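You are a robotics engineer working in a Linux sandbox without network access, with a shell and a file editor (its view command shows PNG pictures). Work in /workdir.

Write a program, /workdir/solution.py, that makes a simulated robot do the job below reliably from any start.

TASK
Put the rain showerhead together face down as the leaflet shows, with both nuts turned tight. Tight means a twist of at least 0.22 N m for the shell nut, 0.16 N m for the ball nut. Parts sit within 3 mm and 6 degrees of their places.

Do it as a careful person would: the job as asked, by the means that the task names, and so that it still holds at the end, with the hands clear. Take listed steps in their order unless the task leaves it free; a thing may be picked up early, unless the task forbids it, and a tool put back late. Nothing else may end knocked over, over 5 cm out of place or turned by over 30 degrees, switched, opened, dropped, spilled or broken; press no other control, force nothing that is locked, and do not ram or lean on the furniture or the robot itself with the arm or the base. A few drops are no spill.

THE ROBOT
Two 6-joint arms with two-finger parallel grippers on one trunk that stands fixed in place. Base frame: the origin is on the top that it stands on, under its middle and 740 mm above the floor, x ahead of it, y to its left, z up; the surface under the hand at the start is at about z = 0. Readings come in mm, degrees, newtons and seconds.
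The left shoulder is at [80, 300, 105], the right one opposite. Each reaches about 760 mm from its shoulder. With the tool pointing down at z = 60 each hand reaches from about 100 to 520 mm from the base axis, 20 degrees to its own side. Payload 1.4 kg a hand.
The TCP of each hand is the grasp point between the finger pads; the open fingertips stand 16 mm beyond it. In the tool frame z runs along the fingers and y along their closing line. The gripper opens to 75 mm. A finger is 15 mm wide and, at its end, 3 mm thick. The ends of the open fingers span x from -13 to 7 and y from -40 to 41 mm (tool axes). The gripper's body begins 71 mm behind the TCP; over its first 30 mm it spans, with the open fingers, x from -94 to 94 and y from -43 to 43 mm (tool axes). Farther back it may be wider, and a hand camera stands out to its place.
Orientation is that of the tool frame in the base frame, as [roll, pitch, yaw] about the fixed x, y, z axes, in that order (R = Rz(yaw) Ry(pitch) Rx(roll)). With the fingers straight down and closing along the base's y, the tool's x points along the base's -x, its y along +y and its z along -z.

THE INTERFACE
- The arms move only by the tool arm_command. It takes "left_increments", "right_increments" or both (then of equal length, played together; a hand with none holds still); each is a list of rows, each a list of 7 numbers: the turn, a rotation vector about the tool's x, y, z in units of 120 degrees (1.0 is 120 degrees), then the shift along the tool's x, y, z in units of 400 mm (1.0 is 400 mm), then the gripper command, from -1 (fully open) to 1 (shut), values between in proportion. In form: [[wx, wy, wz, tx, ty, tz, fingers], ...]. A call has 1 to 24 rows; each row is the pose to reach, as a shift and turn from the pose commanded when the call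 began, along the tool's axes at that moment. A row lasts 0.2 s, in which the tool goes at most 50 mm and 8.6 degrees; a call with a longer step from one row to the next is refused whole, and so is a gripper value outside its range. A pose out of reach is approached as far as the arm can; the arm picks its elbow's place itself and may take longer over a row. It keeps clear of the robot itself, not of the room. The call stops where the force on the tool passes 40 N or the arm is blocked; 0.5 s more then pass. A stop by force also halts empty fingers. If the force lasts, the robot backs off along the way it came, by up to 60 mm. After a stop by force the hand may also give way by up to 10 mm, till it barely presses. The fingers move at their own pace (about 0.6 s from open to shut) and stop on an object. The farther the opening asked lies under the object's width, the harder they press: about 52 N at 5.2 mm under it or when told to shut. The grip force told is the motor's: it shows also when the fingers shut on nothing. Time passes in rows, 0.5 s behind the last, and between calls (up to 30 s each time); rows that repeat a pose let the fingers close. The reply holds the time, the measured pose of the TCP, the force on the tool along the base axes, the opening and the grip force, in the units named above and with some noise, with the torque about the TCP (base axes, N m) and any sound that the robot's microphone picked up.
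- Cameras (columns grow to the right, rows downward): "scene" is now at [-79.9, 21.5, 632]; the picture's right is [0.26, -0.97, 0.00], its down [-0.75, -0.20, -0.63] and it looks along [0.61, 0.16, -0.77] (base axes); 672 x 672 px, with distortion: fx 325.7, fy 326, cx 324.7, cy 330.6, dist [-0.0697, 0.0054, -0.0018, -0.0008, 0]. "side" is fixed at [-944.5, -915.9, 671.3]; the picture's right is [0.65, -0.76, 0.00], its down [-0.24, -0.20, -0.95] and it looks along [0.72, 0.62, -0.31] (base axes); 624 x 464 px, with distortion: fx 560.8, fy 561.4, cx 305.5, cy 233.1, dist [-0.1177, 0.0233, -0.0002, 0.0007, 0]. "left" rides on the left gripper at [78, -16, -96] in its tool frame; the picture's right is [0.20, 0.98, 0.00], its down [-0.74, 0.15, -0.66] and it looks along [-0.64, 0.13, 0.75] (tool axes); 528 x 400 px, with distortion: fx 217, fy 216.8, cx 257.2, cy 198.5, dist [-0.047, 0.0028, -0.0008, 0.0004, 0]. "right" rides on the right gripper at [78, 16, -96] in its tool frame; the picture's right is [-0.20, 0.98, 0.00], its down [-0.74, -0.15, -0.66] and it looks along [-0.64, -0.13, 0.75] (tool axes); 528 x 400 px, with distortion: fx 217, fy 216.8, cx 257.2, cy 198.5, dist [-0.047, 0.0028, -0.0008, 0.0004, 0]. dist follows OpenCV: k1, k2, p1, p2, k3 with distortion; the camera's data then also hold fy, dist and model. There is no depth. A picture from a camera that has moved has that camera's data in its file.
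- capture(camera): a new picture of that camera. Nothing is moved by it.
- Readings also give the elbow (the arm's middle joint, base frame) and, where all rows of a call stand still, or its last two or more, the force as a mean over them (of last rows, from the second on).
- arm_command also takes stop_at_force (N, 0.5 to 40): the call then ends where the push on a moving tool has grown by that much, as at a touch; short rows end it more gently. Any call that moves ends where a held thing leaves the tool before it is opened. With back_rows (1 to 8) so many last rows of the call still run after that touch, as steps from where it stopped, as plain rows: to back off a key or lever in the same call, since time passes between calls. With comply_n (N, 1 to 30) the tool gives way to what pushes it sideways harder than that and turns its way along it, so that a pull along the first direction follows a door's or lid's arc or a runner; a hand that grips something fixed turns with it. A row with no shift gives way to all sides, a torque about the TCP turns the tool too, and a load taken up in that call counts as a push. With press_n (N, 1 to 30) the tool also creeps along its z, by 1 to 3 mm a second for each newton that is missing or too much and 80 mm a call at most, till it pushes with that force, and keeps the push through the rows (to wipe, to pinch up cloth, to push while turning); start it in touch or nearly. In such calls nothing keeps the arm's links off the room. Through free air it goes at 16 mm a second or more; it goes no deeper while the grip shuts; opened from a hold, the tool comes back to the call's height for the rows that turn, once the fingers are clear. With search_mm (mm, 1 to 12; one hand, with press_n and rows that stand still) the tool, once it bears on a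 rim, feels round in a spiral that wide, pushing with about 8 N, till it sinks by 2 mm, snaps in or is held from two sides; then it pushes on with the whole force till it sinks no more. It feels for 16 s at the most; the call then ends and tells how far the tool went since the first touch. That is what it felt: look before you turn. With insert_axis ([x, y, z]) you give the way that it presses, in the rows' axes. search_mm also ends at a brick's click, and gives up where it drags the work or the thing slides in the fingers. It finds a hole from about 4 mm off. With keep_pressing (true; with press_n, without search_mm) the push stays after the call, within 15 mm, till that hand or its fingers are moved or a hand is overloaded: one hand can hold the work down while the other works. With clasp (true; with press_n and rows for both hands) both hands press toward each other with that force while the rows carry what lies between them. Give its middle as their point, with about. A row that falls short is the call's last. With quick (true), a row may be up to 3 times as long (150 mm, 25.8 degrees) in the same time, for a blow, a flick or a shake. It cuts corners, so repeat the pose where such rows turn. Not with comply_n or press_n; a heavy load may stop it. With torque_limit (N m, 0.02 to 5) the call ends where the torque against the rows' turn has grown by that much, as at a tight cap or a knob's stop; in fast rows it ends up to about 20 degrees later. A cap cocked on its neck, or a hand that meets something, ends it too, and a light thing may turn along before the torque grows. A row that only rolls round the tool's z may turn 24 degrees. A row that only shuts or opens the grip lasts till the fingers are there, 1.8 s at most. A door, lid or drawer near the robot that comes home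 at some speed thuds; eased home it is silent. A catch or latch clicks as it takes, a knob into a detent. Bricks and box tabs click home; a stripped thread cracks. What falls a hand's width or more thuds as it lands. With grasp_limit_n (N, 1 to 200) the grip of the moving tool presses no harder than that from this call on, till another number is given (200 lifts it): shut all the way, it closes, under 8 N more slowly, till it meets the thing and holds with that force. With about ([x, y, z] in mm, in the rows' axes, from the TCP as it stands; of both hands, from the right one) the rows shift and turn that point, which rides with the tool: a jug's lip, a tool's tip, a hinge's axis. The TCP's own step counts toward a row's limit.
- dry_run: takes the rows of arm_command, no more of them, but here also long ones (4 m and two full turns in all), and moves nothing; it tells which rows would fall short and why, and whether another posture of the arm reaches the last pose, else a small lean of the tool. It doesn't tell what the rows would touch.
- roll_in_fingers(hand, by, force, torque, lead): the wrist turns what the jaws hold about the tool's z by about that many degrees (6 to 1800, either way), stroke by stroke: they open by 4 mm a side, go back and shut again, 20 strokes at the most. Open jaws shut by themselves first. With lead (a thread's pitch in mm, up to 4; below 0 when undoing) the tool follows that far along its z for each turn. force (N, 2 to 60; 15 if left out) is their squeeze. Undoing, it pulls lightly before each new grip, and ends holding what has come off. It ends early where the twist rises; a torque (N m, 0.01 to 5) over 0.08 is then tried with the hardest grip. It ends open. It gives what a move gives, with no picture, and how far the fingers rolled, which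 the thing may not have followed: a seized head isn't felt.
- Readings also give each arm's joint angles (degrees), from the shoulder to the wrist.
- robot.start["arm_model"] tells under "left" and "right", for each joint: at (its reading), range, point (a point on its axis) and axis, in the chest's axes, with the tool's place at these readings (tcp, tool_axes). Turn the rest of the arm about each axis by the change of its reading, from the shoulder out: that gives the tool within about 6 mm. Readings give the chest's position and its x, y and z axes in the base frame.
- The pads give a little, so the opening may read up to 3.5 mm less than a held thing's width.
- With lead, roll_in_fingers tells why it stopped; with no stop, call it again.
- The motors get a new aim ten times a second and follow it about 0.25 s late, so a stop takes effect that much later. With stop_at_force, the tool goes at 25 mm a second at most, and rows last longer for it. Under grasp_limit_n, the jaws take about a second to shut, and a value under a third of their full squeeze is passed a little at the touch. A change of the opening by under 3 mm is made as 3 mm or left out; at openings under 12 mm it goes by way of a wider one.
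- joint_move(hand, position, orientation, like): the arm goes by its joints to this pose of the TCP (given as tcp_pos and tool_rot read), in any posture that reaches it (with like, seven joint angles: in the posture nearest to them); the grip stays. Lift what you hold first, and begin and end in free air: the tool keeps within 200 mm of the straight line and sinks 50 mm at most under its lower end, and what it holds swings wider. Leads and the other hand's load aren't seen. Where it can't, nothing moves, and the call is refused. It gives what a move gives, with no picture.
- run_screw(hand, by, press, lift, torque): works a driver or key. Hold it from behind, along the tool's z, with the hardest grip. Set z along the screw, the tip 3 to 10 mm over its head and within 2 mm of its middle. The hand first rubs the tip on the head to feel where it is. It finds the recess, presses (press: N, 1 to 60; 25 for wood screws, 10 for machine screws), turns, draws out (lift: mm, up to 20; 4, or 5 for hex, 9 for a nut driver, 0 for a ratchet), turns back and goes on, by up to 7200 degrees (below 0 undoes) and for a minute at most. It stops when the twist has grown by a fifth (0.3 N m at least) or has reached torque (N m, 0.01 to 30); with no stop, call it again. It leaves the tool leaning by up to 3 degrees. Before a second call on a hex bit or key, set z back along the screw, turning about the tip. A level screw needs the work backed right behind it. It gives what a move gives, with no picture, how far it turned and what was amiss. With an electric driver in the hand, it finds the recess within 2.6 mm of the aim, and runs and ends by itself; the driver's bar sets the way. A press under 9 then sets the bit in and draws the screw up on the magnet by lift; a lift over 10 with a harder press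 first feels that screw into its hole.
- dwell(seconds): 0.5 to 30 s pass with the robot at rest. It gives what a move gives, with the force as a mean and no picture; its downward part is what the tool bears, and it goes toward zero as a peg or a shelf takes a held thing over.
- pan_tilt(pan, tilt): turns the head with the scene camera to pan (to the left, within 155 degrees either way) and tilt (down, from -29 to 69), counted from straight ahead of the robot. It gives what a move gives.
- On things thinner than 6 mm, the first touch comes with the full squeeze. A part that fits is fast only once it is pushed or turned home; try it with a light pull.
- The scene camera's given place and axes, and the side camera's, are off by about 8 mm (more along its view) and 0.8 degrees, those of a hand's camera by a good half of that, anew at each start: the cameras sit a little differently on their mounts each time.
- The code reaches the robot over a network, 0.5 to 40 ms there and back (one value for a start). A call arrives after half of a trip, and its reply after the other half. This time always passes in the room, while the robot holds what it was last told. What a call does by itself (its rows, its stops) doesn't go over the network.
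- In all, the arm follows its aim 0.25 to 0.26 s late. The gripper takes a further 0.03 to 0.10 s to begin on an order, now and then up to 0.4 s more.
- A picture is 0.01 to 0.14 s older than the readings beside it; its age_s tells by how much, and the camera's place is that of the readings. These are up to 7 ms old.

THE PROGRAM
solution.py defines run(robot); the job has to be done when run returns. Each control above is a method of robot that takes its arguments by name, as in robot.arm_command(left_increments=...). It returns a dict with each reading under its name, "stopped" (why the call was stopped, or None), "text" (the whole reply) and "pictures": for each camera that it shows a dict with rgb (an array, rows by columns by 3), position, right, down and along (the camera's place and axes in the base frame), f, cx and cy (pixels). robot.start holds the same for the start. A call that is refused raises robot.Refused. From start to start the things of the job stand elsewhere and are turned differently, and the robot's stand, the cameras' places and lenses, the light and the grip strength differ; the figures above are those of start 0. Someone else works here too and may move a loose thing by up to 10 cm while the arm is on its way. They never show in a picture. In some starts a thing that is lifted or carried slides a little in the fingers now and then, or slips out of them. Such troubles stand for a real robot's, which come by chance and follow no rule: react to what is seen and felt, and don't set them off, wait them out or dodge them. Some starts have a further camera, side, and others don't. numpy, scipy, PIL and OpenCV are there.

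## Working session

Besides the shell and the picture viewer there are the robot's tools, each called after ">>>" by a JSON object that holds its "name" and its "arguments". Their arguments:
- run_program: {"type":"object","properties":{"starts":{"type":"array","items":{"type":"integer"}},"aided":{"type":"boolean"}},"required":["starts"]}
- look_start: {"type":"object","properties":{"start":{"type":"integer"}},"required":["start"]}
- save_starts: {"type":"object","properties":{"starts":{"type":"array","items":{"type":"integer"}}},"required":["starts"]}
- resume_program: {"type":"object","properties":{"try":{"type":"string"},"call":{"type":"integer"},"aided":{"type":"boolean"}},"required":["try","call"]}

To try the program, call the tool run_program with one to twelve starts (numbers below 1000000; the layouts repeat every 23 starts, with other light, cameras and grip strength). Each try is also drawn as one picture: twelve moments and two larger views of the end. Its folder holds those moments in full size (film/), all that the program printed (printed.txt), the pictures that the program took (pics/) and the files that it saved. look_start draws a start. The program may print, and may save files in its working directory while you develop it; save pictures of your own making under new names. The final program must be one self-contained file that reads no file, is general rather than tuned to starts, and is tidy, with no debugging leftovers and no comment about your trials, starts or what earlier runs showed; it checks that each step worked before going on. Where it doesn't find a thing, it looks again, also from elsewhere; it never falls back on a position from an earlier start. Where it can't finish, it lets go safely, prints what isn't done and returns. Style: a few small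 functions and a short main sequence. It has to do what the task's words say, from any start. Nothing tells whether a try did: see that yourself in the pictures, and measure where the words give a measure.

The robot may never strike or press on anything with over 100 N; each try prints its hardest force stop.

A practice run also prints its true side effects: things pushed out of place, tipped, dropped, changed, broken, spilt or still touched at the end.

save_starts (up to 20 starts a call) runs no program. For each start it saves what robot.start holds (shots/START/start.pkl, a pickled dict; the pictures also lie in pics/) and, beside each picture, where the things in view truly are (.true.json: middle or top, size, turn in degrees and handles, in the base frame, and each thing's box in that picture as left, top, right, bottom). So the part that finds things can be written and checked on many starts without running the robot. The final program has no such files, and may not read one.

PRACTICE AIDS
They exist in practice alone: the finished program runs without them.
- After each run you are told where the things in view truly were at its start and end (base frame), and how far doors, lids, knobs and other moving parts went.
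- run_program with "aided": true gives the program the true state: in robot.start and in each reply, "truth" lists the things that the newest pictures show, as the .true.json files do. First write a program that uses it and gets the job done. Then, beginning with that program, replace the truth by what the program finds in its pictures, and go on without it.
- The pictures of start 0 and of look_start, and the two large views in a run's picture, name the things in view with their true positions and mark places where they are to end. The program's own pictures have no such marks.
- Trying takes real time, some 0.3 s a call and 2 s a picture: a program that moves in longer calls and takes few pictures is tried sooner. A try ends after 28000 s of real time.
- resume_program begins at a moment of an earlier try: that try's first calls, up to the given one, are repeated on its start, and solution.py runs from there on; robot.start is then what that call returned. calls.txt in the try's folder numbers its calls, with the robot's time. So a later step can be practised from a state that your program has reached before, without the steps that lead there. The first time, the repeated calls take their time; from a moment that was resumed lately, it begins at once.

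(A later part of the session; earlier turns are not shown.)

```bash
cd /workdir && cat src/d_*.py src/e_*.py
```

```text
from c_vision import *

# ------------------------------------------------- what is known, and how well
# One Kalman filter holds the arms' errors, the cameras' mounts and the parts' poses.


def carried(T):
    """Takes a small shift and turn from T's own axes to those of its parent."""
    R = T[:3, :3]
    A = np.kron(np.eye(2), R)
    A[:3, 3:] = np.radians(np.cross(T[:3, 3], R.T).T)
    return A


class Body:
    """Something whose pose T is counted from its parent: the room, a hand or the plate."""

    def __init__(self, world, T, sigmas, parent=None):
        self.world, self.T, self.parent = world, T, parent
        self.slot = world.add(self, sigmas)

    def pose(self):
        return self.parent.pose() @ self.T if self.parent else self.T

    def position(self):
        return self.pose()[:3, 3]

    def hangs_from(self, other):
        return self.parent is other or bool(self.parent and self.parent.hangs_from(other))

    def adjust(self, change):
        """Corrects the pose; gives how its unknowns are counted from there."""
        step = nudged(np.eye(4), change)
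        self.T = self.T @ step
        return carried(inverse(step))

    def freedom(self):
        return np.eye(6)

    def motions(self):
        """How the body moves in the room with each unknown of the filter."""
        J = self.parent.motions() if self.parent else np.zeros((6, len(self.world.spread)))
        J[:, self.slot] += carried(self.pose()) @ self.freedom()
        return J

    def seen_from(self, other=None):
        """Its pose as counted from another body, and how that changes with each unknown."""
        T, J = self.pose(), self.motions()
        if other is None:
            return T, carried(inverse(T)) @ J
        return inverse(other.pose()) @ T, carried(inverse(T)) @ (J - other.motions())

    def loosen(self, sigmas):
        self.world.spread[self.slot, self.slot] += np.diag(np.square(sigmas))

    def loosen_along(self, change):
        self.world.spread[self.slot, self.slot] += np.outer(change, change)

    def reset(self, T, sigmas, parent=None):
        self.T, self.parent = T, parent
        self.world.spread[self.slot] = self.world.spread[:, self.slot] = 0
        self.loosen(sigmas)

    def attach(self, parent):
        F = np.eye(len(self.world.spread))
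        self.T, F[self.slot] = self.seen_from(parent)
        self.parent, self.world.spread = parent, F @ self.world.spread @ F.T

    def assume(self, other, T, sigmas):
        """Takes in that the body is at T from the other, within sigmas along and about its own axes."""
        self.world.learn(self, other, T, np.diag(np.asarray(sigmas, float) ** -2))


class Part(Body):
    def __init__(self, world, name):
        super().__init__(world, np.eye(4), np.zeros(6))
        self.name, self.shape, self.known, self.squash = name, SHAPES[name], False, 0.0

    def forget(self):
        self.known, self.squash = False, 0.0
        self.reset(self.pose(), np.zeros(6))

    def squashed(self, marks):
        """The marks as the fingers, which close along y, press them out of shape."""
        across = self.T[1, :3]
        return marks - np.outer((marks[:, :3] - self.shape.middle) @ across * self.squash, np.r_[across, 0, 0, 0, 0])


class World:
    def __init__(self):
        self.bodies, self.spread = [], np.zeros((0, 0))
        self.arms, self.done, self.doubts, self.failed_grasps = [], [], [], []
        self.parts = [Part(self, name) for name in SHAPES for _ in range(6 if name == "nozzle pad" else 1)]
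        self.plate, self.head, self.table = self.parts[0], None, None

    def assembly(self):
        return [self.plate] + [part for part in self.parts if part.parent is self.plate]

    def missing(self):
        return [part for part in self.parts if not part.known]

    def add(self, body, sigmas):
        self.bodies.append(body)
        self.spread = block_diag(self.spread, np.diag(np.square(sigmas)))
        return slice(len(self.spread) - len(sigmas), len(self.spread))

    def learn(self, body, other, T, information, tug=0):
        """Takes in that the body was found at T as counted from the other."""
        done = np.zeros(len(self.spread))
        for rounds_left in (2, 1, 0):
            expected, H = body.seen_from(other)
            gain = self.spread @ H.T @ np.linalg.inv(np.eye(6) + information @ H @ self.spread @ H.T)
            change = gain @ (information @ (difference(expected, T) + H @ done) + tug) - done
            settled = np.abs(change).max() < 0.7 or not rounds_left
            spread = self.spread - settled * gain @ information @ (H @ self.spread)
            F = block_diag(*[each.adjust(change[each.slot]) for each in self.bodies])
            self.spread, done = F @ (spread + spread.T) @ F.T / 2, F @ (done + change)
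            if settled:
                break

    def solids(self):
        solids = [(part.pose(), part.shape) for part in self.parts if part.known]
        for arm in self.arms:
            solids += [(arm.pose() @ pose([0, side * arm.gap / 2, 0]), FINGERS[side]) for side in FINGERS]
            solids += [(arm.pose(), PALM), (np.eye(4), arm.links())]
        return solids

    def in_sight(self, points, eye, screens=()):
        free = np.ones(len(points), bool)
        for T, solid in [*self.solids(), *screens]:
            if free.any():
                free[free] = ~solid.hides(*(apply(inverse(T), p) for p in (points[free], eye)))
        return free

    def showing(self, picture, camera, part, T):
        """The marks and the surface points that show of a part at T from the camera."""
        marks, points = part.shape.outline(inverse(T)[:3, 3]), part.shape.points
        screens = [(self.plate.pose(), RIBS)] * (self.plate.known and part is not self.plate)
        both = apply(T, np.vstack([marks[:, :3], points]))
        free = picture.shows(both) & self.in_sight(apply(camera.pose(), both), camera.position(), screens)
        return part.squashed(marks[free[:len(marks)]]), points[free[len(marks):]]

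    def match(self, picture, camera, part, guesses=((0,) * 6,)):
        """Fits the part to the picture near where it is expected; None if too little of it shows."""
        expected, H = part.seen_from(camera)
        spread, shape, tries = H @ self.spread @ H.T, part.shape, []
        if not picture.shows(apply(expected, [shape.middle]), -shape.radius / 2)[0]:
            return None
        for T in [nudged(expected, guess) for guess in guesses]:
            marks, surface = self.showing(picture, camera, part, T)
            if len(marks) >= 14:
                tries.append((*picture.slide(T, marks, spread, shape.colour, surface), marks, surface))
        if not tries:
            return None
        T, _, marks, surface = max(tries, key=lambda each: each[1])
        found = picture.refine(T, marks, expected, spread)
        if shape.period == 60 and spread[5, 5] > 25:
            T = max((found.T @ upright(0, yaw) for yaw in np.arange(-30, 30, 1.2)), key=lambda T: picture.agreement(T, shape.marks))
            turned = self.showing(picture, camera, part, T)[0]
            found = picture.refine(T, turned, expected, spread) if len(turned) >= 14 else found
        depth = np.r_[inverse(found.T)[:3, 3] * (0.002 + part.squash / 5), 0, 0, 0]
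        blur = np.eye(6) + found.information @ np.outer(depth, depth)
        found.information, found.tug = np.linalg.solve(blur, found.information), np.linalg.solve(blur, found.tug)
        found.colour = 1.0
        if shape.colour and len(surface):
            found.colour = picture.likeness(shape.colour, picture.project(apply(found.T, surface))[None]).mean()
        needed = 0.4 + 0.02 * min(np.sqrt(np.trace(spread[:3, :3])), 6)
        found.good = found.agreement > needed and found.colour > 0.5 and found.surprise < 25
        return found

    def observe(self, picture, camera, parts, guesses=((0,) * 6,)):
        """Learns from each of the parts that the picture shows where expected, and gives those."""
        seen = []
        for part in parts:
            found = self.match(picture, camera, part, guesses)
            if found and found.good:
                self.learn(part, camera, found.T, found.information, found.tug)
                seen.append(part)
        return seen
from d_world import *

# -------------------------------------------------------------------- arms

FRICTION = np.array([0.4, 0.38, 0.55, 0.75, 0.6, 0.6])    # how far a joint trails its aim
BINDING = np.array([0, 0.08, 0.08, 0.5, 0.5, 0.5])        # and how much farther for each N m
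STIFFNESS = np.repeat([1.4, 0.175], 3)                    # N m for each degree short of its aim
OFFSET = np.array([0, 0.7, 1.0, 3.5, 2.0, 4.0])           # how far its zero may be out
SAG = np.array([0, 0.04, 0.04, 0.35, 0.7, 0.3])           # how far it gives for each N m
BACKLASH = np.array([0.11, 0.04, 0, 0.05, 0.09, 0.09])
WANDER = np.array([0.08, 0.06, 0.06, 0.1, 0.1, 0.1])      # what these leave unexplained
WRIST_DRAG = 0.26                                         # N m that a pressing hand may lose in rolling
FIXTURES = [(0, 0, 50, 700)] + [(x, y, 72, 150) for x, y, _ in BASES.values()]    # x, y, radius, height


class Trouble(Exception):
    """A step did not work out."""


def camera_pose(data):
    U, _, V = np.linalg.svd(np.array([data["right"], data["down"], data["along"]], float).T)
    return pose(data["position"], U @ V)


def eased(start, end, pace=1.0):
    """A path between two sets of joint angles that starts and ends gently."""
    distance = norm(forward(end)[:3, 3] - forward(start)[:3, 3])
    count = int(max(distance / 40, np.abs(end - start).max() / 9, norm(difference(forward(start), forward(end))[3:]) / 10) / pace) + 2
    return [start + (end - start) * (1 - np.cos(np.pi * (k + 1) / count)) / 2 for k in range(count)]


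class Arm(Body):
    """An arm; as a body it is the tool frame, where it truly is."""

    def __init__(self, world, robot, hand):
        self.robot, self.hand, self.base = robot, hand, BASES[hand]
        self.inward = -np.sign(self.base[1])
        foot = Body(world, pose(self.base, turn([0.15, -0.9, 0])), [12, 8, 5, 0.3, 0.4, 0.7])
        super().__init__(world, np.eye(4), np.r_[OFFSET, SAG / 2 + 0.02, [0.04] * 6, WANDER], foot)
        self.errors = np.array([np.zeros(6), SAG, -BACKLASH, np.zeros(6)])
        self.lead, self.least_kick = np.array([-FRICTION, FRICTION]), np.array([[1.3, 1.1]] * 2)
        self.q = self.aim = self.angles(robot.start)
        self.side, self.fingers, self.load = np.zeros(6), -1.0, None
        self.read(robot.start)
        mount = inverse(pose(self.base) @ forward(self.q)) @ camera_pose(robot.start["pictures"][hand])
        self.camera = Body(world, mount, [3.5, 3.5, 7, 0.35, 0.35, 0.35], self)

    def angles(self, reply):
        R = Rotation.from_euler("xyz", reply[self.hand + "_tool_rot"], degrees=True).as_matrix()
        return joints_for(pose(reply[self.hand + "_tcp_pos"] - self.base, R))

    def read(self, reply):
        q = self.angles(reply)
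        kept = 0.95 * np.exp(-np.abs(q - self.q) / 15)
        scale = np.ones(len(self.world.spread))
        scale[self.slot][-6:] = kept
        self.world.spread *= np.outer(scale, scale)
        self.errors[3] *= kept
        self.loosen(np.r_[np.zeros(18), WANDER * np.sqrt(1 - kept ** 2)])
        self.side, self.q = self.causes(q)[2], q
        self.gap, self.squeeze = reply[self.hand + "_finger_gap"], reply[self.hand + "_gripper_force"]
        self.adjust(np.zeros(24))

    def causes(self, q):
        return np.array([np.ones(6), gravity_torques(q), np.clip(self.side + (q - self.q) / 0.2, -1, 1), np.ones(6)])

    def true_angles(self, q):
        return q + np.sum(self.errors * self.causes(q), axis=0)

    def adjust(self, change):
        self.errors += change.reshape(4, 6)
        self.T = forward(self.true_angles(self.q))
        return np.eye(24)

    def freedom(self):
        q = self.true_angles(self.q)
        J = np.array([difference(self.T, forward(q + step)) for step in np.eye(6) * 0.01]).T * 100
        return np.hstack([J * cause for cause in self.causes(self.q)])

    def pose_at(self, q):
        return self.parent.T @ forward(self.true_angles(q))

    def joints_to(self, T):
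        wanted = joints_for(inverse(self.parent.T) @ T)
        q = wanted - (self.true_angles(self.q) - self.q)
        return q + wanted - self.true_angles(q)

    def look(self, *parts):
        """Takes a picture and learns from the parts; gives those that were found."""
        self.picture = Picture(self.robot.capture(camera=self.hand)["pictures"][self.hand])
        return self.world.observe(self.picture, self.camera, parts)

    def links(self):
        joints = np.vstack([np.zeros(3), chain(self.q)[0][:4]]) + self.base
        joints = np.vstack([joints, apply(self.pose(), [(-44, 0, -105), (70, 0, -120)])])
        centres = np.linspace(joints[:-1], joints[1:], 8).reshape(-1, 3)
        return Balls(np.c_[centres, np.tile([55, 48, 48, 42, 42, 25], 8)])

    def room(self, q, gap=None, ignore=()):
        """The least distance from the hand at q, and what it holds, to anything else."""
        balls = gripper_balls(self.gap if gap is None else gap, self.inward)
        if self.load:
            rim = apply(self.load.T, circle(self.load.shape.radius * 0.9, 0)[::2, :3])
            balls = np.vstack([balls, np.c_[rim, np.zeros(len(rim))], np.r_[self.load.T[:3, 3], 0]])
        centres, radii = apply(self.pose_at(q), balls[:, :3]), balls[:, 3]
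        posts = FIXTURES[:1]
        for part in self.world.parts:
            if part.known and part not in ignore and not part.hangs_from(self):
                x, y, z = part.position()
                posts += [(x, y, radius, z + height) for radius, height in part.shape.tiers]
        for other in self.world.arms:
            if other is not self and other not in ignore:
                theirs = gripper_balls(other.gap, other.inward)
                posts += [(x, y, radius + 60, 500) for (x, y, _), radius in zip(apply(other.pose(), theirs[:, :3]), theirs[:, 3])]
        posts = np.array(posts)
        beside, above = norm(centres[:, None, :2] - posts[:, :2]) - posts[:, 2], centres[:, 2:] - posts[:, 3]
        shoulder, elbow = chain(q)[0][:2]
        limbs = apply(self.parent.T, [UP * 30, UP * 70, *np.linspace(shoulder, elbow, 8)])
        to_limbs = (norm(centres[:, None] - limbs).min(1) - 45 - radii)[radii > 0]
        to_table = centres[:, 2] + 25 * (balls[:, 2] > -40)
        return min(to_limbs.min(), (np.minimum(np.maximum(beside, above).min(1), to_table) - radii).min())

    def clears_body(self, T):
        """Whether the robot lets the hand come to T, and somewhat nearer to its own foot and to the mast."""
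        for post in (self.base, np.zeros(3)):
            way = (post - T[:3, 3]) * [1, 1, 0]
            if norm(way) < 220:
                text = self.robot.dry_run(**self.rows([self.joints_to(pose(8 * unit(way) - 3 * UP) @ T)]))["text"]
                if "robot's body" in text and "no clear posture" in text:
                    return False
        return True

    def rows(self, aims):
        steps = np.array([difference(forward(self.aim), forward(q)) for q in aims])
        return {self.hand + "_increments": np.c_[steps[:, 3:] / 120, steps[:, :3] / 400, [self.fingers] * len(aims)].tolist()}

    def call(self, control, **arguments):
        try:
            reply = getattr(self.robot, control)(**arguments)
        except self.robot.Refused as refusal:
            self.aim = self.q
            raise Trouble(f"the {self.hand} arm refused: {refusal}") from refusal
        for arm in self.world.arms:
            arm.read(reply)
        return reply

    def set_aim(self, aim):
        """Aims at joint angles outright, whatever the arm was aiming at before."""
        T = pose(self.base) @ forward(aim)
        angles = Rotation.from_matrix(T[:3, :3]).as_euler("xyz", degrees=True)
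        self.call("joint_move", hand=self.hand, position=T[:3, 3].tolist(), orientation=angles.tolist())
        self.aim = aim

    def play(self, aims, **options):
        aims = np.clip(aims, JOINT_LOW, JOINT_HIGH)
        for chunk in np.array_split(aims, (len(aims) + 23) // 24):
            reply = self.call("arm_command", **self.rows(chunk), **options)
            self.aim = chunk[-1]
            if reply["stopped"] or "out of reach" in reply["text"]:
                self.set_aim(self.q)
                raise Trouble(f"the {self.hand} arm stopped: {reply['stopped'] or 'out of reach'}")

    def led(self, q, sides):
        """The aim that takes the joints to q when they come from these sides."""
        return q + self.lead.mean(0) + sides * (np.ptp(self.lead, axis=0) / 2 + BINDING * np.abs(gravity_torques(q)))

    def follow(self, path, free=True):
        """Goes through joint angles, leading each joint by its friction; in free air that is learnt anew."""
        path = np.vstack([self.q, path])
        steps = np.diff(path, axis=0)
        sides = np.sign(steps) * (np.ptp(path, axis=0) > 0.25)
        aims = [self.led(path[0], 0.6 * sides[0]), *map(self.led, path[1:], sides)]
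        self.play(aims + aims[-1:], quick=True)
        if free:
            if np.any(np.abs(self.q - path[-1]) > np.repeat([1.3, 2.5], 3)):
                self.set_aim(self.aim)
            trail = self.aim - self.q - np.outer([-1, 1], BINDING * np.abs(gravity_torques(self.q)))
            moved = self.q - path[-min(len(path), 5)]
            self.lead += 0.3 * (trail - self.lead) * [moved < -0.3, moved > 0.3]
            self.lead = np.clip([np.minimum(self.lead[0], trail[0] + 0.2), np.maximum(self.lead[1], trail[1] - 0.2)], -2, 2)

    def straight(self, T, pace=12.0, free=True):
        start = self.pose()
        change = difference(start, T)
        count = int(max(norm(change[:3]) / pace, norm(change[3:]) / 6)) + 2
        self.follow([self.joints_to(nudged(start, change * (k + 1) / count)) for k in range(count)], free)

    def lifted(self, q, height):
        """Joint angles with the TCP at least that high: straight above, or else by leaning back."""
        T = forward(q)
        rise = height - T[2, 3]
        if rise < 5:
            return q
        above = joints_for(raised(T, rise))
        if spare_travel(above) > 3 and above[2] > 25:
            return above
        return self.lifted(q - [0, 4, 0, 1, 0, 0], height)

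    def drawn_in(self, q):
        """Joint angles with the hand near enough to the arm's foot to swing round."""
        T = forward(q)
        excess = norm(T[:2, 3]) - 345
        nearer = [joints_for(pose(-heading(bearing(T[:3, 3])) * way) @ T) for way in np.arange(excess, 45, -20)]
        return next((each for each in nearer if each[2] < 145), q)

    def travel(self, T):
        """Goes to T over whatever is in the way."""
        goal = self.joints_to(T)
        needed = min(18, self.room(self.q) - 2, self.room(goal) - 2)
        hanging = self.position()[2] - self.load.position()[2] if self.load else TIP[2]
        far, swings = norm((T - self.pose())[:2, 3]) > 50, abs(goal[0] - self.q[0]) > 12
        for height in (0, 52, 75, 100, 125, 150, 175)[int(far):]:
            high = [self.lifted(q, height + hanging) for q in (self.q, goal)]
            stops = [self.q, high[0], *(map(self.drawn_in, high) if far and swings else ()), high[1], goal]
            legs = [(a, b) for a, b in zip(stops, stops[1:]) if a is not b]
            if all(self.room(q) >= needed for a, b in legs for q in np.linspace(a, b, 2 * len(eased(a, b)))):
                break
        self.follow([q for a, b in legs for q in eased(a, b, 0.6 if self.load else 1)])

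    def wrist_correction(self, T, point):
        """The turns of shoulder, wrist pitch and wrist yaw that take a point of the tool to where T has it."""
        here = apply(self.pose(), point)
        q = self.true_angles(self.q)
        J = np.array([apply(self.parent.T @ forward(q + 0.1 * np.eye(6)[j]), point) - here for j in (1, 3, 4)]).T * 10
        turns = np.linalg.solve(J, apply(T, point) - here)
        return turns, turns * norm(J.T)

    def poise(self, T, point, height, tolerance):
        """Waits that high over T, so that the shoulder alone brings the point down on its place."""
        for attempt in range(14):
            turns, misses = self.wrist_correction(T, point)
            goal = self.pose_at(self.joints_to(T) - [0, height * turns[0] / misses[0], 0, 0, 0, 0])
            askew = np.abs(difference(self.pose(), goal)[3:]).max()
            if misses[0] < 2 or attempt < 4 and (askew > 1.5 or abs(misses[0] - height) > 3 or norm(misses[1:]) > 5):
                self.straight(goal)
            elif np.abs(misses[1:]).max() > tolerance:
                self.nudge(np.clip(turns[1:], -0.8, 0.8) * (np.abs(misses[1:]) > 0.7 * tolerance))
            else:
                break

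    def nudge(self, turns):
        """Pitches and yaws the wrist a little. A joint can't creep, so it gets a short kick."""
        start, still, sides = self.pose(), self.led(self.q, 0), np.sign(turns)
        which = (sides > 0).astype(int), [0, 1]
        kick = np.r_[0, 0, 0, sides * self.least_kick[which] + 2.3 * turns, 0]
        self.play([still, still + kick, still], quick=True)
        short = (turns + self.wrist_correction(start, TIP)[0][1:]) * sides
        self.least_kick[which] = np.clip(self.least_kick[which] + np.clip(1.5 * short, -0.3, 0.3), 0.5, 2.5)

    def height_over(self, T, point):
        return (apply(self.pose(), point) - apply(T, point))[2]

    def dip(self, T, point, beyond=0.0):
        """Lowers the shoulder till the point is as low as T has it, or beyond; gives the height left."""
        turns, misses = self.wrist_correction(raised(T, -beyond), point)
        self.follow([self.q + [0, turns[0] * share, 0, 0, 0, 0] for share in (0.4, 0.75, 1)], free=not beyond)
        return self.height_over(T, point)

    def rise(self, height):
        """Goes straight up, as far as it can, till the TCP is that high."""
        for lift in np.arange(height - self.position()[2], 3, -5):
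            if spare_travel(self.joints_to(raised(self.pose(), lift))) > 0:
                return self.straight(raised(self.pose(), lift))

    def pressing(self, q, point, force):
        """How far the aim has to lie beyond q for a point of the tool to press down with that force."""
        heights = [apply(self.pose_at(q + step), point)[2] for step in np.eye(7, 6)]
        return -force * np.degrees(np.subtract(heights[:6], heights[6])) / 1000 / STIFFNESS

    def bear_down(self, path, force):
        """Goes through joint angles while the fingertips press down with that force."""
        aims = [self.led(q, sides) + self.pressing(q, TIP, force) for q, sides in zip(path[1:], np.sign(np.diff(path, axis=0)))]
        self.play(aims + aims[-1:], quick=True)

    def relax(self):
        self.play(np.linspace(self.aim, self.led(self.q, 0), 4)[1:], quick=True)

    def press(self, T, point, force):
        """Presses down toward T and eases off; gives the height left."""
        q = self.joints_to(T)
        self.play(np.linspace(self.aim, self.led(q, 0) + self.pressing(q, point, force), 6)[[1, 2, 3, 4, 5, 5]], quick=True)
        left = self.height_over(T, point)
        self.relax()
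        return left

    def open(self, gap=75.0):
        self.fingers = 1 - min(gap, 75) / 37.5
        self.play([self.aim] * 2, grasp_limit_n=200)

    def shut(self, force):
        self.fingers = 1.0
        self.play([self.aim] * 3, grasp_limit_n=force)


def rest(arm):
    facing = -5 * arm.inward
    T = pointing(arm.base + heading(facing) * 190 + UP * 140, facing, 10)
    if norm(T[:3, 3] - arm.position()) > 20:
        arm.travel(T)
```

```bash
cd /workdir && cat src/f_*.py src/g_*.py
```

```text
from e_arm import *

# ---------------------------------------------------------- finding things

CELL = 3.0
TABLE = np.moveaxis(np.mgrid[-90:930:CELL, -870:990:CELL, 0:1][..., 0], 0, 2)
FROM_BASE = np.min([norm(TABLE - base) for base in BASES.values()], axis=0)

# The share of its marks that has to agree before a patch is taken for the part.
PROOF = {"face plate": 0.44, "jet ring": 0.56, "spreader disc": 0.64, "back shell": 0.7,
         "shell nut": 0.7, "ball seat": 0.68, "ball joint": 0.55, "ball nut": 0.65, "inlet strainer": 0.48}

# Outlooks for a hand's camera: the arm's swing and the hand's twist toward the middle, its lean and its reach.
NEAR_OUTLOOKS = [(15, 20, 0, 230), (40, -40, 5, 230), (25, 50, 20, 260), (-5, -25, 15, 270)]
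FAR_OUTLOOKS = [(-30, 0, 10, 200), (-70, 0, 10, 200), (-70, 80, 0, 190), (-20, 95, 0, 190), (5, 0, 30, 340),
                (50, 50, 0, 200), (50, -95, 0, 190), (0, -95, 0, 190)]


class Head(Body):
    """The head with the scene camera."""

    def __init__(self, world, robot):
        super().__init__(world, np.eye(4), np.zeros(6))
        self.robot, self.camera = robot, Body(world, np.eye(4), [6, 6, 10, 0.6, 0.6, 0.6], self)

    def pan(self, angle):
        self.robot.pan_tilt(pan=angle, tilt=52)

    def look(self, *parts):
        data = self.robot.capture(camera="scene")["pictures"]["scene"]
        self.reset(camera_pose(data), [1, 1, 1, 0.1, 0.1, 0.1])
        self.picture = Picture(data)
        return self.world.observe(self.picture, self.camera, parts)


def calibrate_mount(arm):
    """Finds how the camera sits on the hand from the outline of the fingers, held up against the room."""
    facing = 15 * arm.inward
    arm.follow(eased(arm.q, joints_for(pointing(heading(facing) * 230 + UP * 330, facing, 65))))
    for depths in (np.arange(-18, 19, 3), [0]):
        arm.look()
        expected, H = arm.seen_from(arm.camera)
        spread = H @ arm.world.spread @ H.T
        marks = mirrored(FINGER_EDGES + np.eye(7)[1] * arm.gap / 2)
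        tries = [arm.picture.slide(raised(expected, depth), marks, spread) for depth in depths]
        found = arm.picture.refine(max(tries, key=lambda each: each[1])[0], marks, expected, spread)
        if found.agreement > 0.6:
            arm.world.learn(arm, arm.camera, found.T, found.information, found.tug)


def ring_mean(image, inner, outer):
    reach = int(outer / CELL) + 1
    distance = np.hypot(*np.mgrid[-reach:reach + 1, -reach:reach + 1]) * CELL
    kernel = ramp(distance, outer + 1.5, outer - 1.5) * ramp(distance, inner - 2, inner + 1)
    return cv2.filter2D(np.float32(image), -1, kernel / kernel.sum())


def clearance(world, places, but=None):
    """How far places on the table are from the nearest thing."""
    things = FIXTURES + [(*part.position()[:2], part.shape.radius, 0) for part in world.parts
                         if part.known and part.parent is None and part is not but]
    return np.min([norm(places - [x, y, 0]) - radius for x, y, radius, _ in things], axis=0)


def patches(eye, shape):
    """The likeliest places for a part, with a score: patches of its size and colour with bare table round them."""
    picture, height = eye.picture, min(0.7 * shape.height, 20) if shape.radius < 30 else 7
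    points = apply(inverse(eye.camera.pose()), TABLE.reshape(-1, 3) + UP * height)
    shown = (picture.shows(points) & (norm(points) < (3 + shape.radius / 75) * picture.focal[0])).reshape(FROM_BASE.shape)
    pixels = picture.project(points).reshape(*shown.shape, 2)
    _, saturation, value = cv2.split(cv2.cvtColor(sample(picture.soft, pixels), cv2.COLOR_RGB2HSV))
    level = np.median(np.r_[value[shown & (FROM_BASE < 500) & (TABLE[..., 0] > 100)], 60])
    grey, bright = ramp(saturation, 0.3, 0.15) * shown, ramp(value / level, 1.4, 1.9)
    bare = grey * (1 - bright)
    if shape.colour == "black":
        like = ramp(value * ring_mean(bare, 30, 50) / (ring_mean(value * bare, 30, 50) + 0.01), 0.97, 0.8) * bare
    elif shape.colour:
        like = picture.likeness(shape.colour, pixels) * shown
    else:
        like = np.maximum(bright, ramp(sample(picture.slope, pixels) / level, 0.04, 0.1)) * cv2.erode(grey, np.ones((3, 3)))
        like *= cv2.dilate(bright * grey, np.ones((int(shape.radius / 2) | 1,) * 2))
    rim = shape.radius + 4 + height * 0.8
    inside = ring_mean(like, shape.profile[:, 0].min() * (height < 10), 24 if shape.slab else shape.radius)
    around = ring_mean(bare * (1 - like), rim, rim + 12) / np.maximum(ring_mean(shown, rim, rim + 12), 0.7)
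    score = np.minimum(inside, 0.5 + inside / 3) * ramp(around, 0.3, 1) * (FROM_BASE < 870)
    peaks = (score == ndimage.maximum_filter(score, int(shape.radius / CELL) + 9)) & (score > 0.25)
    peaks[peaks] = shown[peaks] & (clearance(eye.world, TABLE[peaks]) > shape.radius / 3)
    peaks[peaks] = eye.world.in_sight(TABLE[peaks] + UP * height, eye.camera.position())
    best = np.argsort(-score[peaks])[:8 if shape.slab else 4]
    return zip(score[peaks][best], TABLE[peaks][best])


def try_at(eye, part, place):
    """Fits a part that is not found yet to the picture, as standing near a place."""
    period, loose = part.shape.period, 2 + part.shape.radius / 12
    part.reset(inverse(eye.camera.pose()) @ upright(place), [loose, loose, 1, 1, 1, period], eye.camera)
    part.loosen_along(np.r_[inverse(part.T)[:3, 3] * 0.015, 0, 0, 0])
    part.known = True
    yaws = np.arange(0, period or 1, 12) - period / 2
    found = part.world.match(eye.picture, eye.camera, part, np.outer(yaws, np.eye(6)[5]))
    part.forget()
    return found


def discover(eye):
    """Looks in the eye's newest picture for the parts that are not found yet."""
    world, finds = eye.world, []
    for name, part in {part.name: part for part in world.missing()}.items():
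        for score, place in patches(eye, part.shape):
            found = try_at(eye, part, place)
            if found and found.colour > 0.5 and len(found.marks) > 0.45 * len(part.shape.marks):
                doubts = sum(name == other and norm(place - where) < 25 for other, where in world.doubts)
                finds.append((found.agreement - PROOF.get(name, 0.55) + min(score - 0.65, 0) / 2 - 0.1 * doubts, name, found))
    for merit, name, found in sorted(finds, key=lambda each: -each[0]):
        part = next((part for part in world.missing() if part.name == name), None)
        T = eye.camera.pose() @ found.T
        if merit > 0 and part and clearance(world, T[:3, 3]) > part.shape.radius / 3:
            part.reset(upright(T[:3, 3] * [1, 1, 0], bearing(T[:3, 0])), [50, 50, 0.1, 0.05, 0.05, 20 * bool(part.shape.period)])
            part.known = True
            world.learn(part, eye.camera, found.T, found.information, found.tug)


def scan(eye):
    """Takes a picture, gets its bearings from the parts that it knows, and looks for the others."""
    def order(part):
        return part.shape.colour not in HUES, part.name == "nozzle pad", norm(part.position() - eye.camera.position())

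    eye.look(*sorted((part for part in eye.world.parts if part.known and part.parent is None and
                      (order(part)[2] < 520 or isinstance(eye, Head) and not order(part)[0])), key=order))
    discover(eye)


def scan_from_head(world, pans=(5, 45, -35)):
    for pan in pans:
        if world.missing():
            world.head.pan(pan)
            scan(world.head)


def scan_from_hand(arm, swing, twist, lean, reach):
    arm.fingers = -1.0
    arm.travel(pointing(arm.base + heading(swing * arm.inward) * reach + UP * 150, (swing + twist) * arm.inward, lean))
    scan(arm)


def search(world):
    """Looks from more and more places till every part is found."""
    for arm in world.arms:
        rest(arm)
    scan_from_head(world)
    for arm in world.arms:
        for outlook in FAR_OUTLOOKS + NEAR_OUTLOOKS:
            if world.missing():
                scan_from_hand(arm, *outlook)
                scan_from_head(world, [-35 * arm.inward])
        rest(arm)


def survey(world):
    """Finds the parts, and by them how far the arms' readings are out."""
    starts = [arm.robot.start[arm.hand + "_tcp_pos"] for arm in world.arms]
    for arm in world.arms:
        arm.set_aim(arm.q - [0, 4, 0, 0, 0, 0])
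        calibrate_mount(arm)
        rest(arm)
    scan_from_head(world)
    for arm in world.arms:
        for outlook in NEAR_OUTLOOKS:
            scan_from_hand(arm, *outlook)
        rest(arm)
    search(world)
    corners = [part.position() for part in world.parts if part.known] + starts + list(BASES.values())
    world.table = ConvexHull(np.array(corners)[:, :2]).equations
from f_survey import *

# ---------------------------------------------------------------- handling

WORK_SPOT = np.array([230.0, 0.0, 0.0])    # both hands reach it from straight above
LOOSE = 1e3

# How a part is held: its width there, the height of the fingertips, the force,
# how much wider the fingers open for it, and how far beside its axis they close.
Grip = namedtuple("Grip", "width height force play beside", defaults=(20, 0))
GRIPS = {
    "face plate": Grip(26, 56, 45), "jet ring": Grip(48, 3, 6), "nozzle pad": Grip(12.5, 10.5, 6),
    "spreader disc": Grip(39.7, 5.5, 30), "stem seal": Grip(7, 3.9, 10, 10, 15.4), "back shell": Grip(42, 25, 40),
    "shell nut": Grip(42, 3.5, 50), "flow limiter": Grip(18, 6, 15), "ball seat": Grip(25.8, 2, 10),
    "ball joint": Grip(20.6, 23, 25), "ball nut": Grip(35, 12, 50), "inlet strainer": Grip(19, 9.5, 15),
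}
SOFTNESS = {"jet ring": 0.003, "nozzle pad": 0.009}    # share of the width for each newton
Grasp = namedtuple("Grasp", "cost facing lean arm")


def other_arm(arm):
    return next(each for each in arm.world.arms if each is not arm)


def awkwardness(arm, T, gap=None, ignore=()):
    """How near the pose is to the joints' ends or to other things; over 100 it won't do."""
    q = arm.joints_to(T)
    spare = min(spare_travel(q), (q[2] - 12) / 6)
    if spare < 1:
        return 1000 - spare
    room = arm.room(q, gap, [*ignore, *arm.world.arms])
    return 3 * max(8 - spare, 0) + 3 * max(10 - room, 0) + 100 * (room < 0) + abs(q[5]) / 10 + abs(q[4]) / 5


def grasp_pose(part, facing, lean):
    """The tool pose that holds a part, and the point of the tool that lies on its axis."""
    grip = GRIPS[part.name]
    pinch = TIP + [lean / 12, grip.beside, 0]
    height = grip.height + (5.7 - abs(pinch[0])) * np.sin(np.radians(abs(lean)))
    T = pointing(apply(part.pose(), UP * height), facing, lean) @ pose(-pinch)
    return raised(T, grip.beside * slope_across(part, T)), pinch


def slope_across(part, T):
    """How steeply a cocked part falls along the closing line of a tool pose."""
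    return part.pose()[:3, 2] @ T[:3, 1]


def choose_grasp(part, leans, later):
    """The grasp that suits best, both here and, as later(arm, held) rates it, where the part goes."""
    world, gap, grasps = part.world, GRIPS[part.name].width + GRIPS[part.name].play, []
    for arm in world.arms:
        way = part.position() - arm.base
        for lean, twist in product(leans, range(-105, 106, 15)) if part.position()[1] * arm.inward < 120 else ():
            T = grasp_pose(part, bearing(way) + twist, lean)[0]
            cost = abs(lean - leans[0]) / 2 + norm(way) / 40 + 30 * (norm(way) > 330 + 4 * lean)
            cost += 15 * sum(norm(difference(T, other)) < 25 for other in world.failed_grasps)
            cost += awkwardness(arm, T, gap, world.assembly() if part.parent else [part])
            cost += 120 * abs(slope_across(part, T) - norm(part.pose()[:2, 2]) * bool(GRIPS[part.name].beside))
            grasps.append((Grasp(cost, bearing(way) + twist, lean, arm), T))
    best = Grasp(200, 0, 0, None)
    for grasp, T in sorted(grasps, key=lambda each: each[0].cost):
        if grasp.cost < best.cost:
            cost = grasp.cost + later(grasp.arm, inverse(T) @ part.pose())
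            if cost < best.cost and grasp.arm.clears_body(T):
                best = grasp._replace(cost=cost)
    return best


def landmarks(part):
    """The things near a part by which a camera gets its bearings."""
    if part.parent or part is part.world.plate:
        return [each for each in part.world.assembly() if each is not part]
    others = [each for each in part.world.parts if each.known and each.parent is None and each is not part]
    return sorted(others, key=lambda each: norm(each.position() - part.position()))[:4]


def jostled(world, distance):
    world.plate.loosen([distance, distance, 0, 0, 0, min(distance, 10)])


def sight(arm, part):
    """Finds the part, or what it bears, in the hand's newest picture, about where it is thought to be."""
    world = arm.world
    borne = [each for each in world.done if each.parent is part]
    for slack in (3, 9):
        part.loosen([slack, slack, slack / 5, slack / 9, slack / 9, 12 * bool(part.shape.period)])
        if world.observe(arm.picture, arm.camera, [part, *borne]):
            return
    if borne:
        jostled(world, 35)
    else:
        world.doubts.append((part.name, part.position()))
        part.forget()
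    raise Trouble(f"the {part.name} is not where it was")


def close_on(arm, part, facing, lean):
    T, pinch = grasp_pose(part, facing, lean)
    arm.poise(T, pinch, 6, 0.8)
    for _ in range(3):
        if arm.dip(raised(T, -0.5), pinch) < 1.8:
            break
    arm.shut(GRIPS[part.name].force)
    if not grips(arm, part):
        raise Trouble(f"the fingers did not close on the {part.name}")


def grips(arm, part):
    return max(GRIPS[part.name].width - 8, 2) < arm.gap < GRIPS[part.name].width + 1.5


def take_hold(part, grasp):
    _, facing, lean, arm = grasp
    grip = GRIPS[part.name]
    rest(other_arm(arm))
    T = grasp_pose(part, facing, lean)[0]
    arm.world.failed_grasps.append(T)
    arm.travel(arm.pose_at(arm.lifted(arm.joints_to(T), part.position()[2] + part.shape.height + 45)))
    arm.open()
    arm.look(*landmarks(part) * int(arm.q[2] > 55))
    sight(arm, part)
    arm.fingers = 1 - (grip.width + grip.play) / 37.5
    arm.poise(*grasp_pose(part, facing, lean), 6, 5)
    arm.look()
    sight(arm, part)
    close_on(arm, part, facing, lean)
    arm.world.failed_grasps.pop()
    part.attach(arm)
    arm.load = part
    part.loosen([1, 1, 0.5, 2, 2, 2])
    part.squash = SOFTNESS.get(part.name, 0) * arm.squeeze
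    is_centred(arm, part)
    return arm


def pick(part, grasp):
    arm = take_hold(part, grasp)
    arm.follow(eased(arm.q, arm.lifted(arm.q, arm.T[2, 3] + 35)))
    arm.look()
    check_load(arm)
    return arm


def is_centred(arm, part):
    """Takes in that the fingers have brought the part in line with them and midway between them."""
    axis = part.T[:3, 2]
    part.T = pose(TIP, turn(np.degrees(np.cross(axis, unit(axis * [1, 0, 1]))))) @ pose(-TIP) @ part.T
    grip, across = GRIPS[part.name], part.T[1, :3]
    contact = UP * (grip.height + 3)
    slope = np.r_[across, np.radians(np.cross(contact, across))] / 0.4
    arm.world.learn(part, arm, part.T, np.outer(slope, slope), -slope * (apply(part.T, contact)[1] - grip.beside) / 0.4)


def check_load(arm):
    """Finds in the hand's newest picture how the part sits in the fingers, in which it may have slid."""
    part, world = arm.load, arm.world
    if not grips(arm, part):
        raise Trouble(f"the {part.name} is not in the hand")
    motions = carried(inverse(part.T) @ pose(0.7 * TIP)).T
    for slack, swings, needed in ((0.3, [0], 0), (2, [0], 0.5), (5, range(-30, 31, 10), 0.62)):
        for motion in (motions[0], motions[2], 2 * motions[4]):
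            part.loosen_along(motion * slack)
        found = world.match(arm.picture, arm.camera, part, np.outer(swings, motions[4]))
        if found and found.good and found.agreement > needed and found.surprise < 10 and len(found.marks) > 4 * slack:
            return world.learn(part, arm.camera, found.T, found.information, found.tug)
        if slack < 5:
            spread = world.spread.copy()
        if not found:
            break
    world.spread = spread


def overhang(arm):
    """How far the held part reaches below the fingertips."""
    return apply(inverse(arm.load.T), FINGER)[:, 2].min()


def let_go(arm, parent=None):
    part, arm.load = arm.load, None
    part.attach(parent)
    part.squash = 0.0
    part.loosen([1, 1, 1.5, 2, 2, 2])
    arm.open(GRIPS[part.name].width + 0.7 * GRIPS[part.name].play)


def holding(arm, T):
    """The tool pose that has the held part at T, and the point of the tool under the part's middle."""
    return T @ inverse(arm.load.T), arm.load.T[:3, 3]


def best_yaw(arm, part, held, place):
    """The cost and the yaw at which a part, held like this, is best set down at a place."""
    return min((awkwardness(arm, upright(place, yaw) @ inverse(held), GRIPS[part.name].width + 15, [part]), yaw)
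               for yaw in range(0, 360, 20))


def set_down(arm, place):
    part = arm.load
    T = upright(place, best_yaw(arm, part, part.T, place)[1])
    arm.travel(holding(arm, raised(T, 25))[0])
    arm.look()
    check_load(arm)
    arm.poise(*holding(arm, T), 6, 5)
    arm.dip(*holding(arm, T), beyond=2)
    let_go(arm)
    flat = upright(part.position() * [1, 1, 0], bearing(part.T[:3, 0]))
    part.assume(None, flat, [LOOSE, LOOSE, 0.1, 0.05, 0.05, LOOSE])
    arm.rise(part.shape.height + 45)
    arm.look()
    sight(arm, part)


def free_spot(arm, part):
    """The cost and the place of a spot on the table that is free, handy and out of the way."""
    world, radius = arm.world, part.shape.radius
    places = np.array([arm.base + heading(swing) * reach for reach in range(200, 400, 15) for swing in range(-100, 101, 3)])
    room = clearance(world, places, part) - radius
    if part is not world.plate:
        room = np.minimum(room, norm(places - WORK_SPOT) - 95 - radius)
    outside = (places[:, :2] @ world.table[:, :2].T + world.table[:, 2]).max(1) + radius - 30
    costs = (np.maximum(55 - room, 0) + 1000 * (room < 12) + 2 * np.maximum(outside, 0)
             + np.abs(norm(places - arm.base) - 280) / 8 + norm(places - part.position()) / 60)
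    return costs.min(), places[costs.argmin()]


def drag_nearer(part):
    """Draws a part that is too far for a grasp toward an arm, with the shut fingers pressed on its top."""
    world = part.world
    arm = min(world.arms, key=lambda arm: norm(part.position() - arm.base))
    way = part.position() - arm.base

    def touching(lean, roll):
        top = apply(part.pose(), UP * (part.shape.height - 3)) - 5 * unit(way)
        return pointing(top, bearing(way), lean) @ upright(0, roll) @ pose(-TIP)

    def cost(lean, roll, pull):
        shifts = np.outer([0, 0.25, 0.5, 0.75, 1], pull)
        scraping = max(part.shape.radius + 15 - clearance(world, part.position() + shifts[1:], part).min(), 0)
        return max(awkwardness(arm, pose(shift) @ touching(lean, roll), 0, [part]) for shift in shifts) + lean / 2 + 2 * scraping

    pulls = [heading(bearing(way) + aside) * -np.clip(norm(way) - 625, 60, 160) for aside in (0, 12, -12, 25, -25)]
    *stance, pull = min(product(range(45, 80, 5), (-90, 90), pulls), key=lambda each: cost(*each))
    if cost(*stance, pull) > 500:
        raise Trouble(f"the {part.name} is out of reach")
    rest(other_arm(arm))
    rest(arm)
    arm.shut(20)
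    arm.travel(raised(touching(*stance), 30))
    arm.look()
    sight(arm, part)
    T = touching(*stance)
    arm.poise(T, TIP, 10, 2)
    arm.dip(T, TIP, beyond=1)
    arm.bear_down([arm.q, *[arm.joints_to(pose(pull * share) @ T) for share in np.linspace(0, 1, 20) ** 1.5]], 4)
    arm.relax()
    arm.rise(part.shape.height + 45)
    rest(arm)
    part.forget()
    search(world)


def move(part, spots):
    """Moves a part on the table; spots gives each arm's cost and place for it."""
    def later(arm, held):
        return spots[arm][0] + best_yaw(arm, part, held, spots[arm][1])[0]

    for _ in range(3):
        if min(norm(part.position() - base) for base in BASES.values()) > 675 and part.known:
            drag_nearer(part)
    grasp = choose_grasp(part, (15, 25, 0, 35, 42, 47, 55, -10, -20), later)
    if not grasp.arm or not part.known:
        raise Trouble(f"the {part.name} is out of reach")
    set_down(pick(part, grasp), spots[grasp.arm][1])


def put_aside(part):
    move(part, {arm: free_spot(arm, part) for arm in part.world.arms})
```

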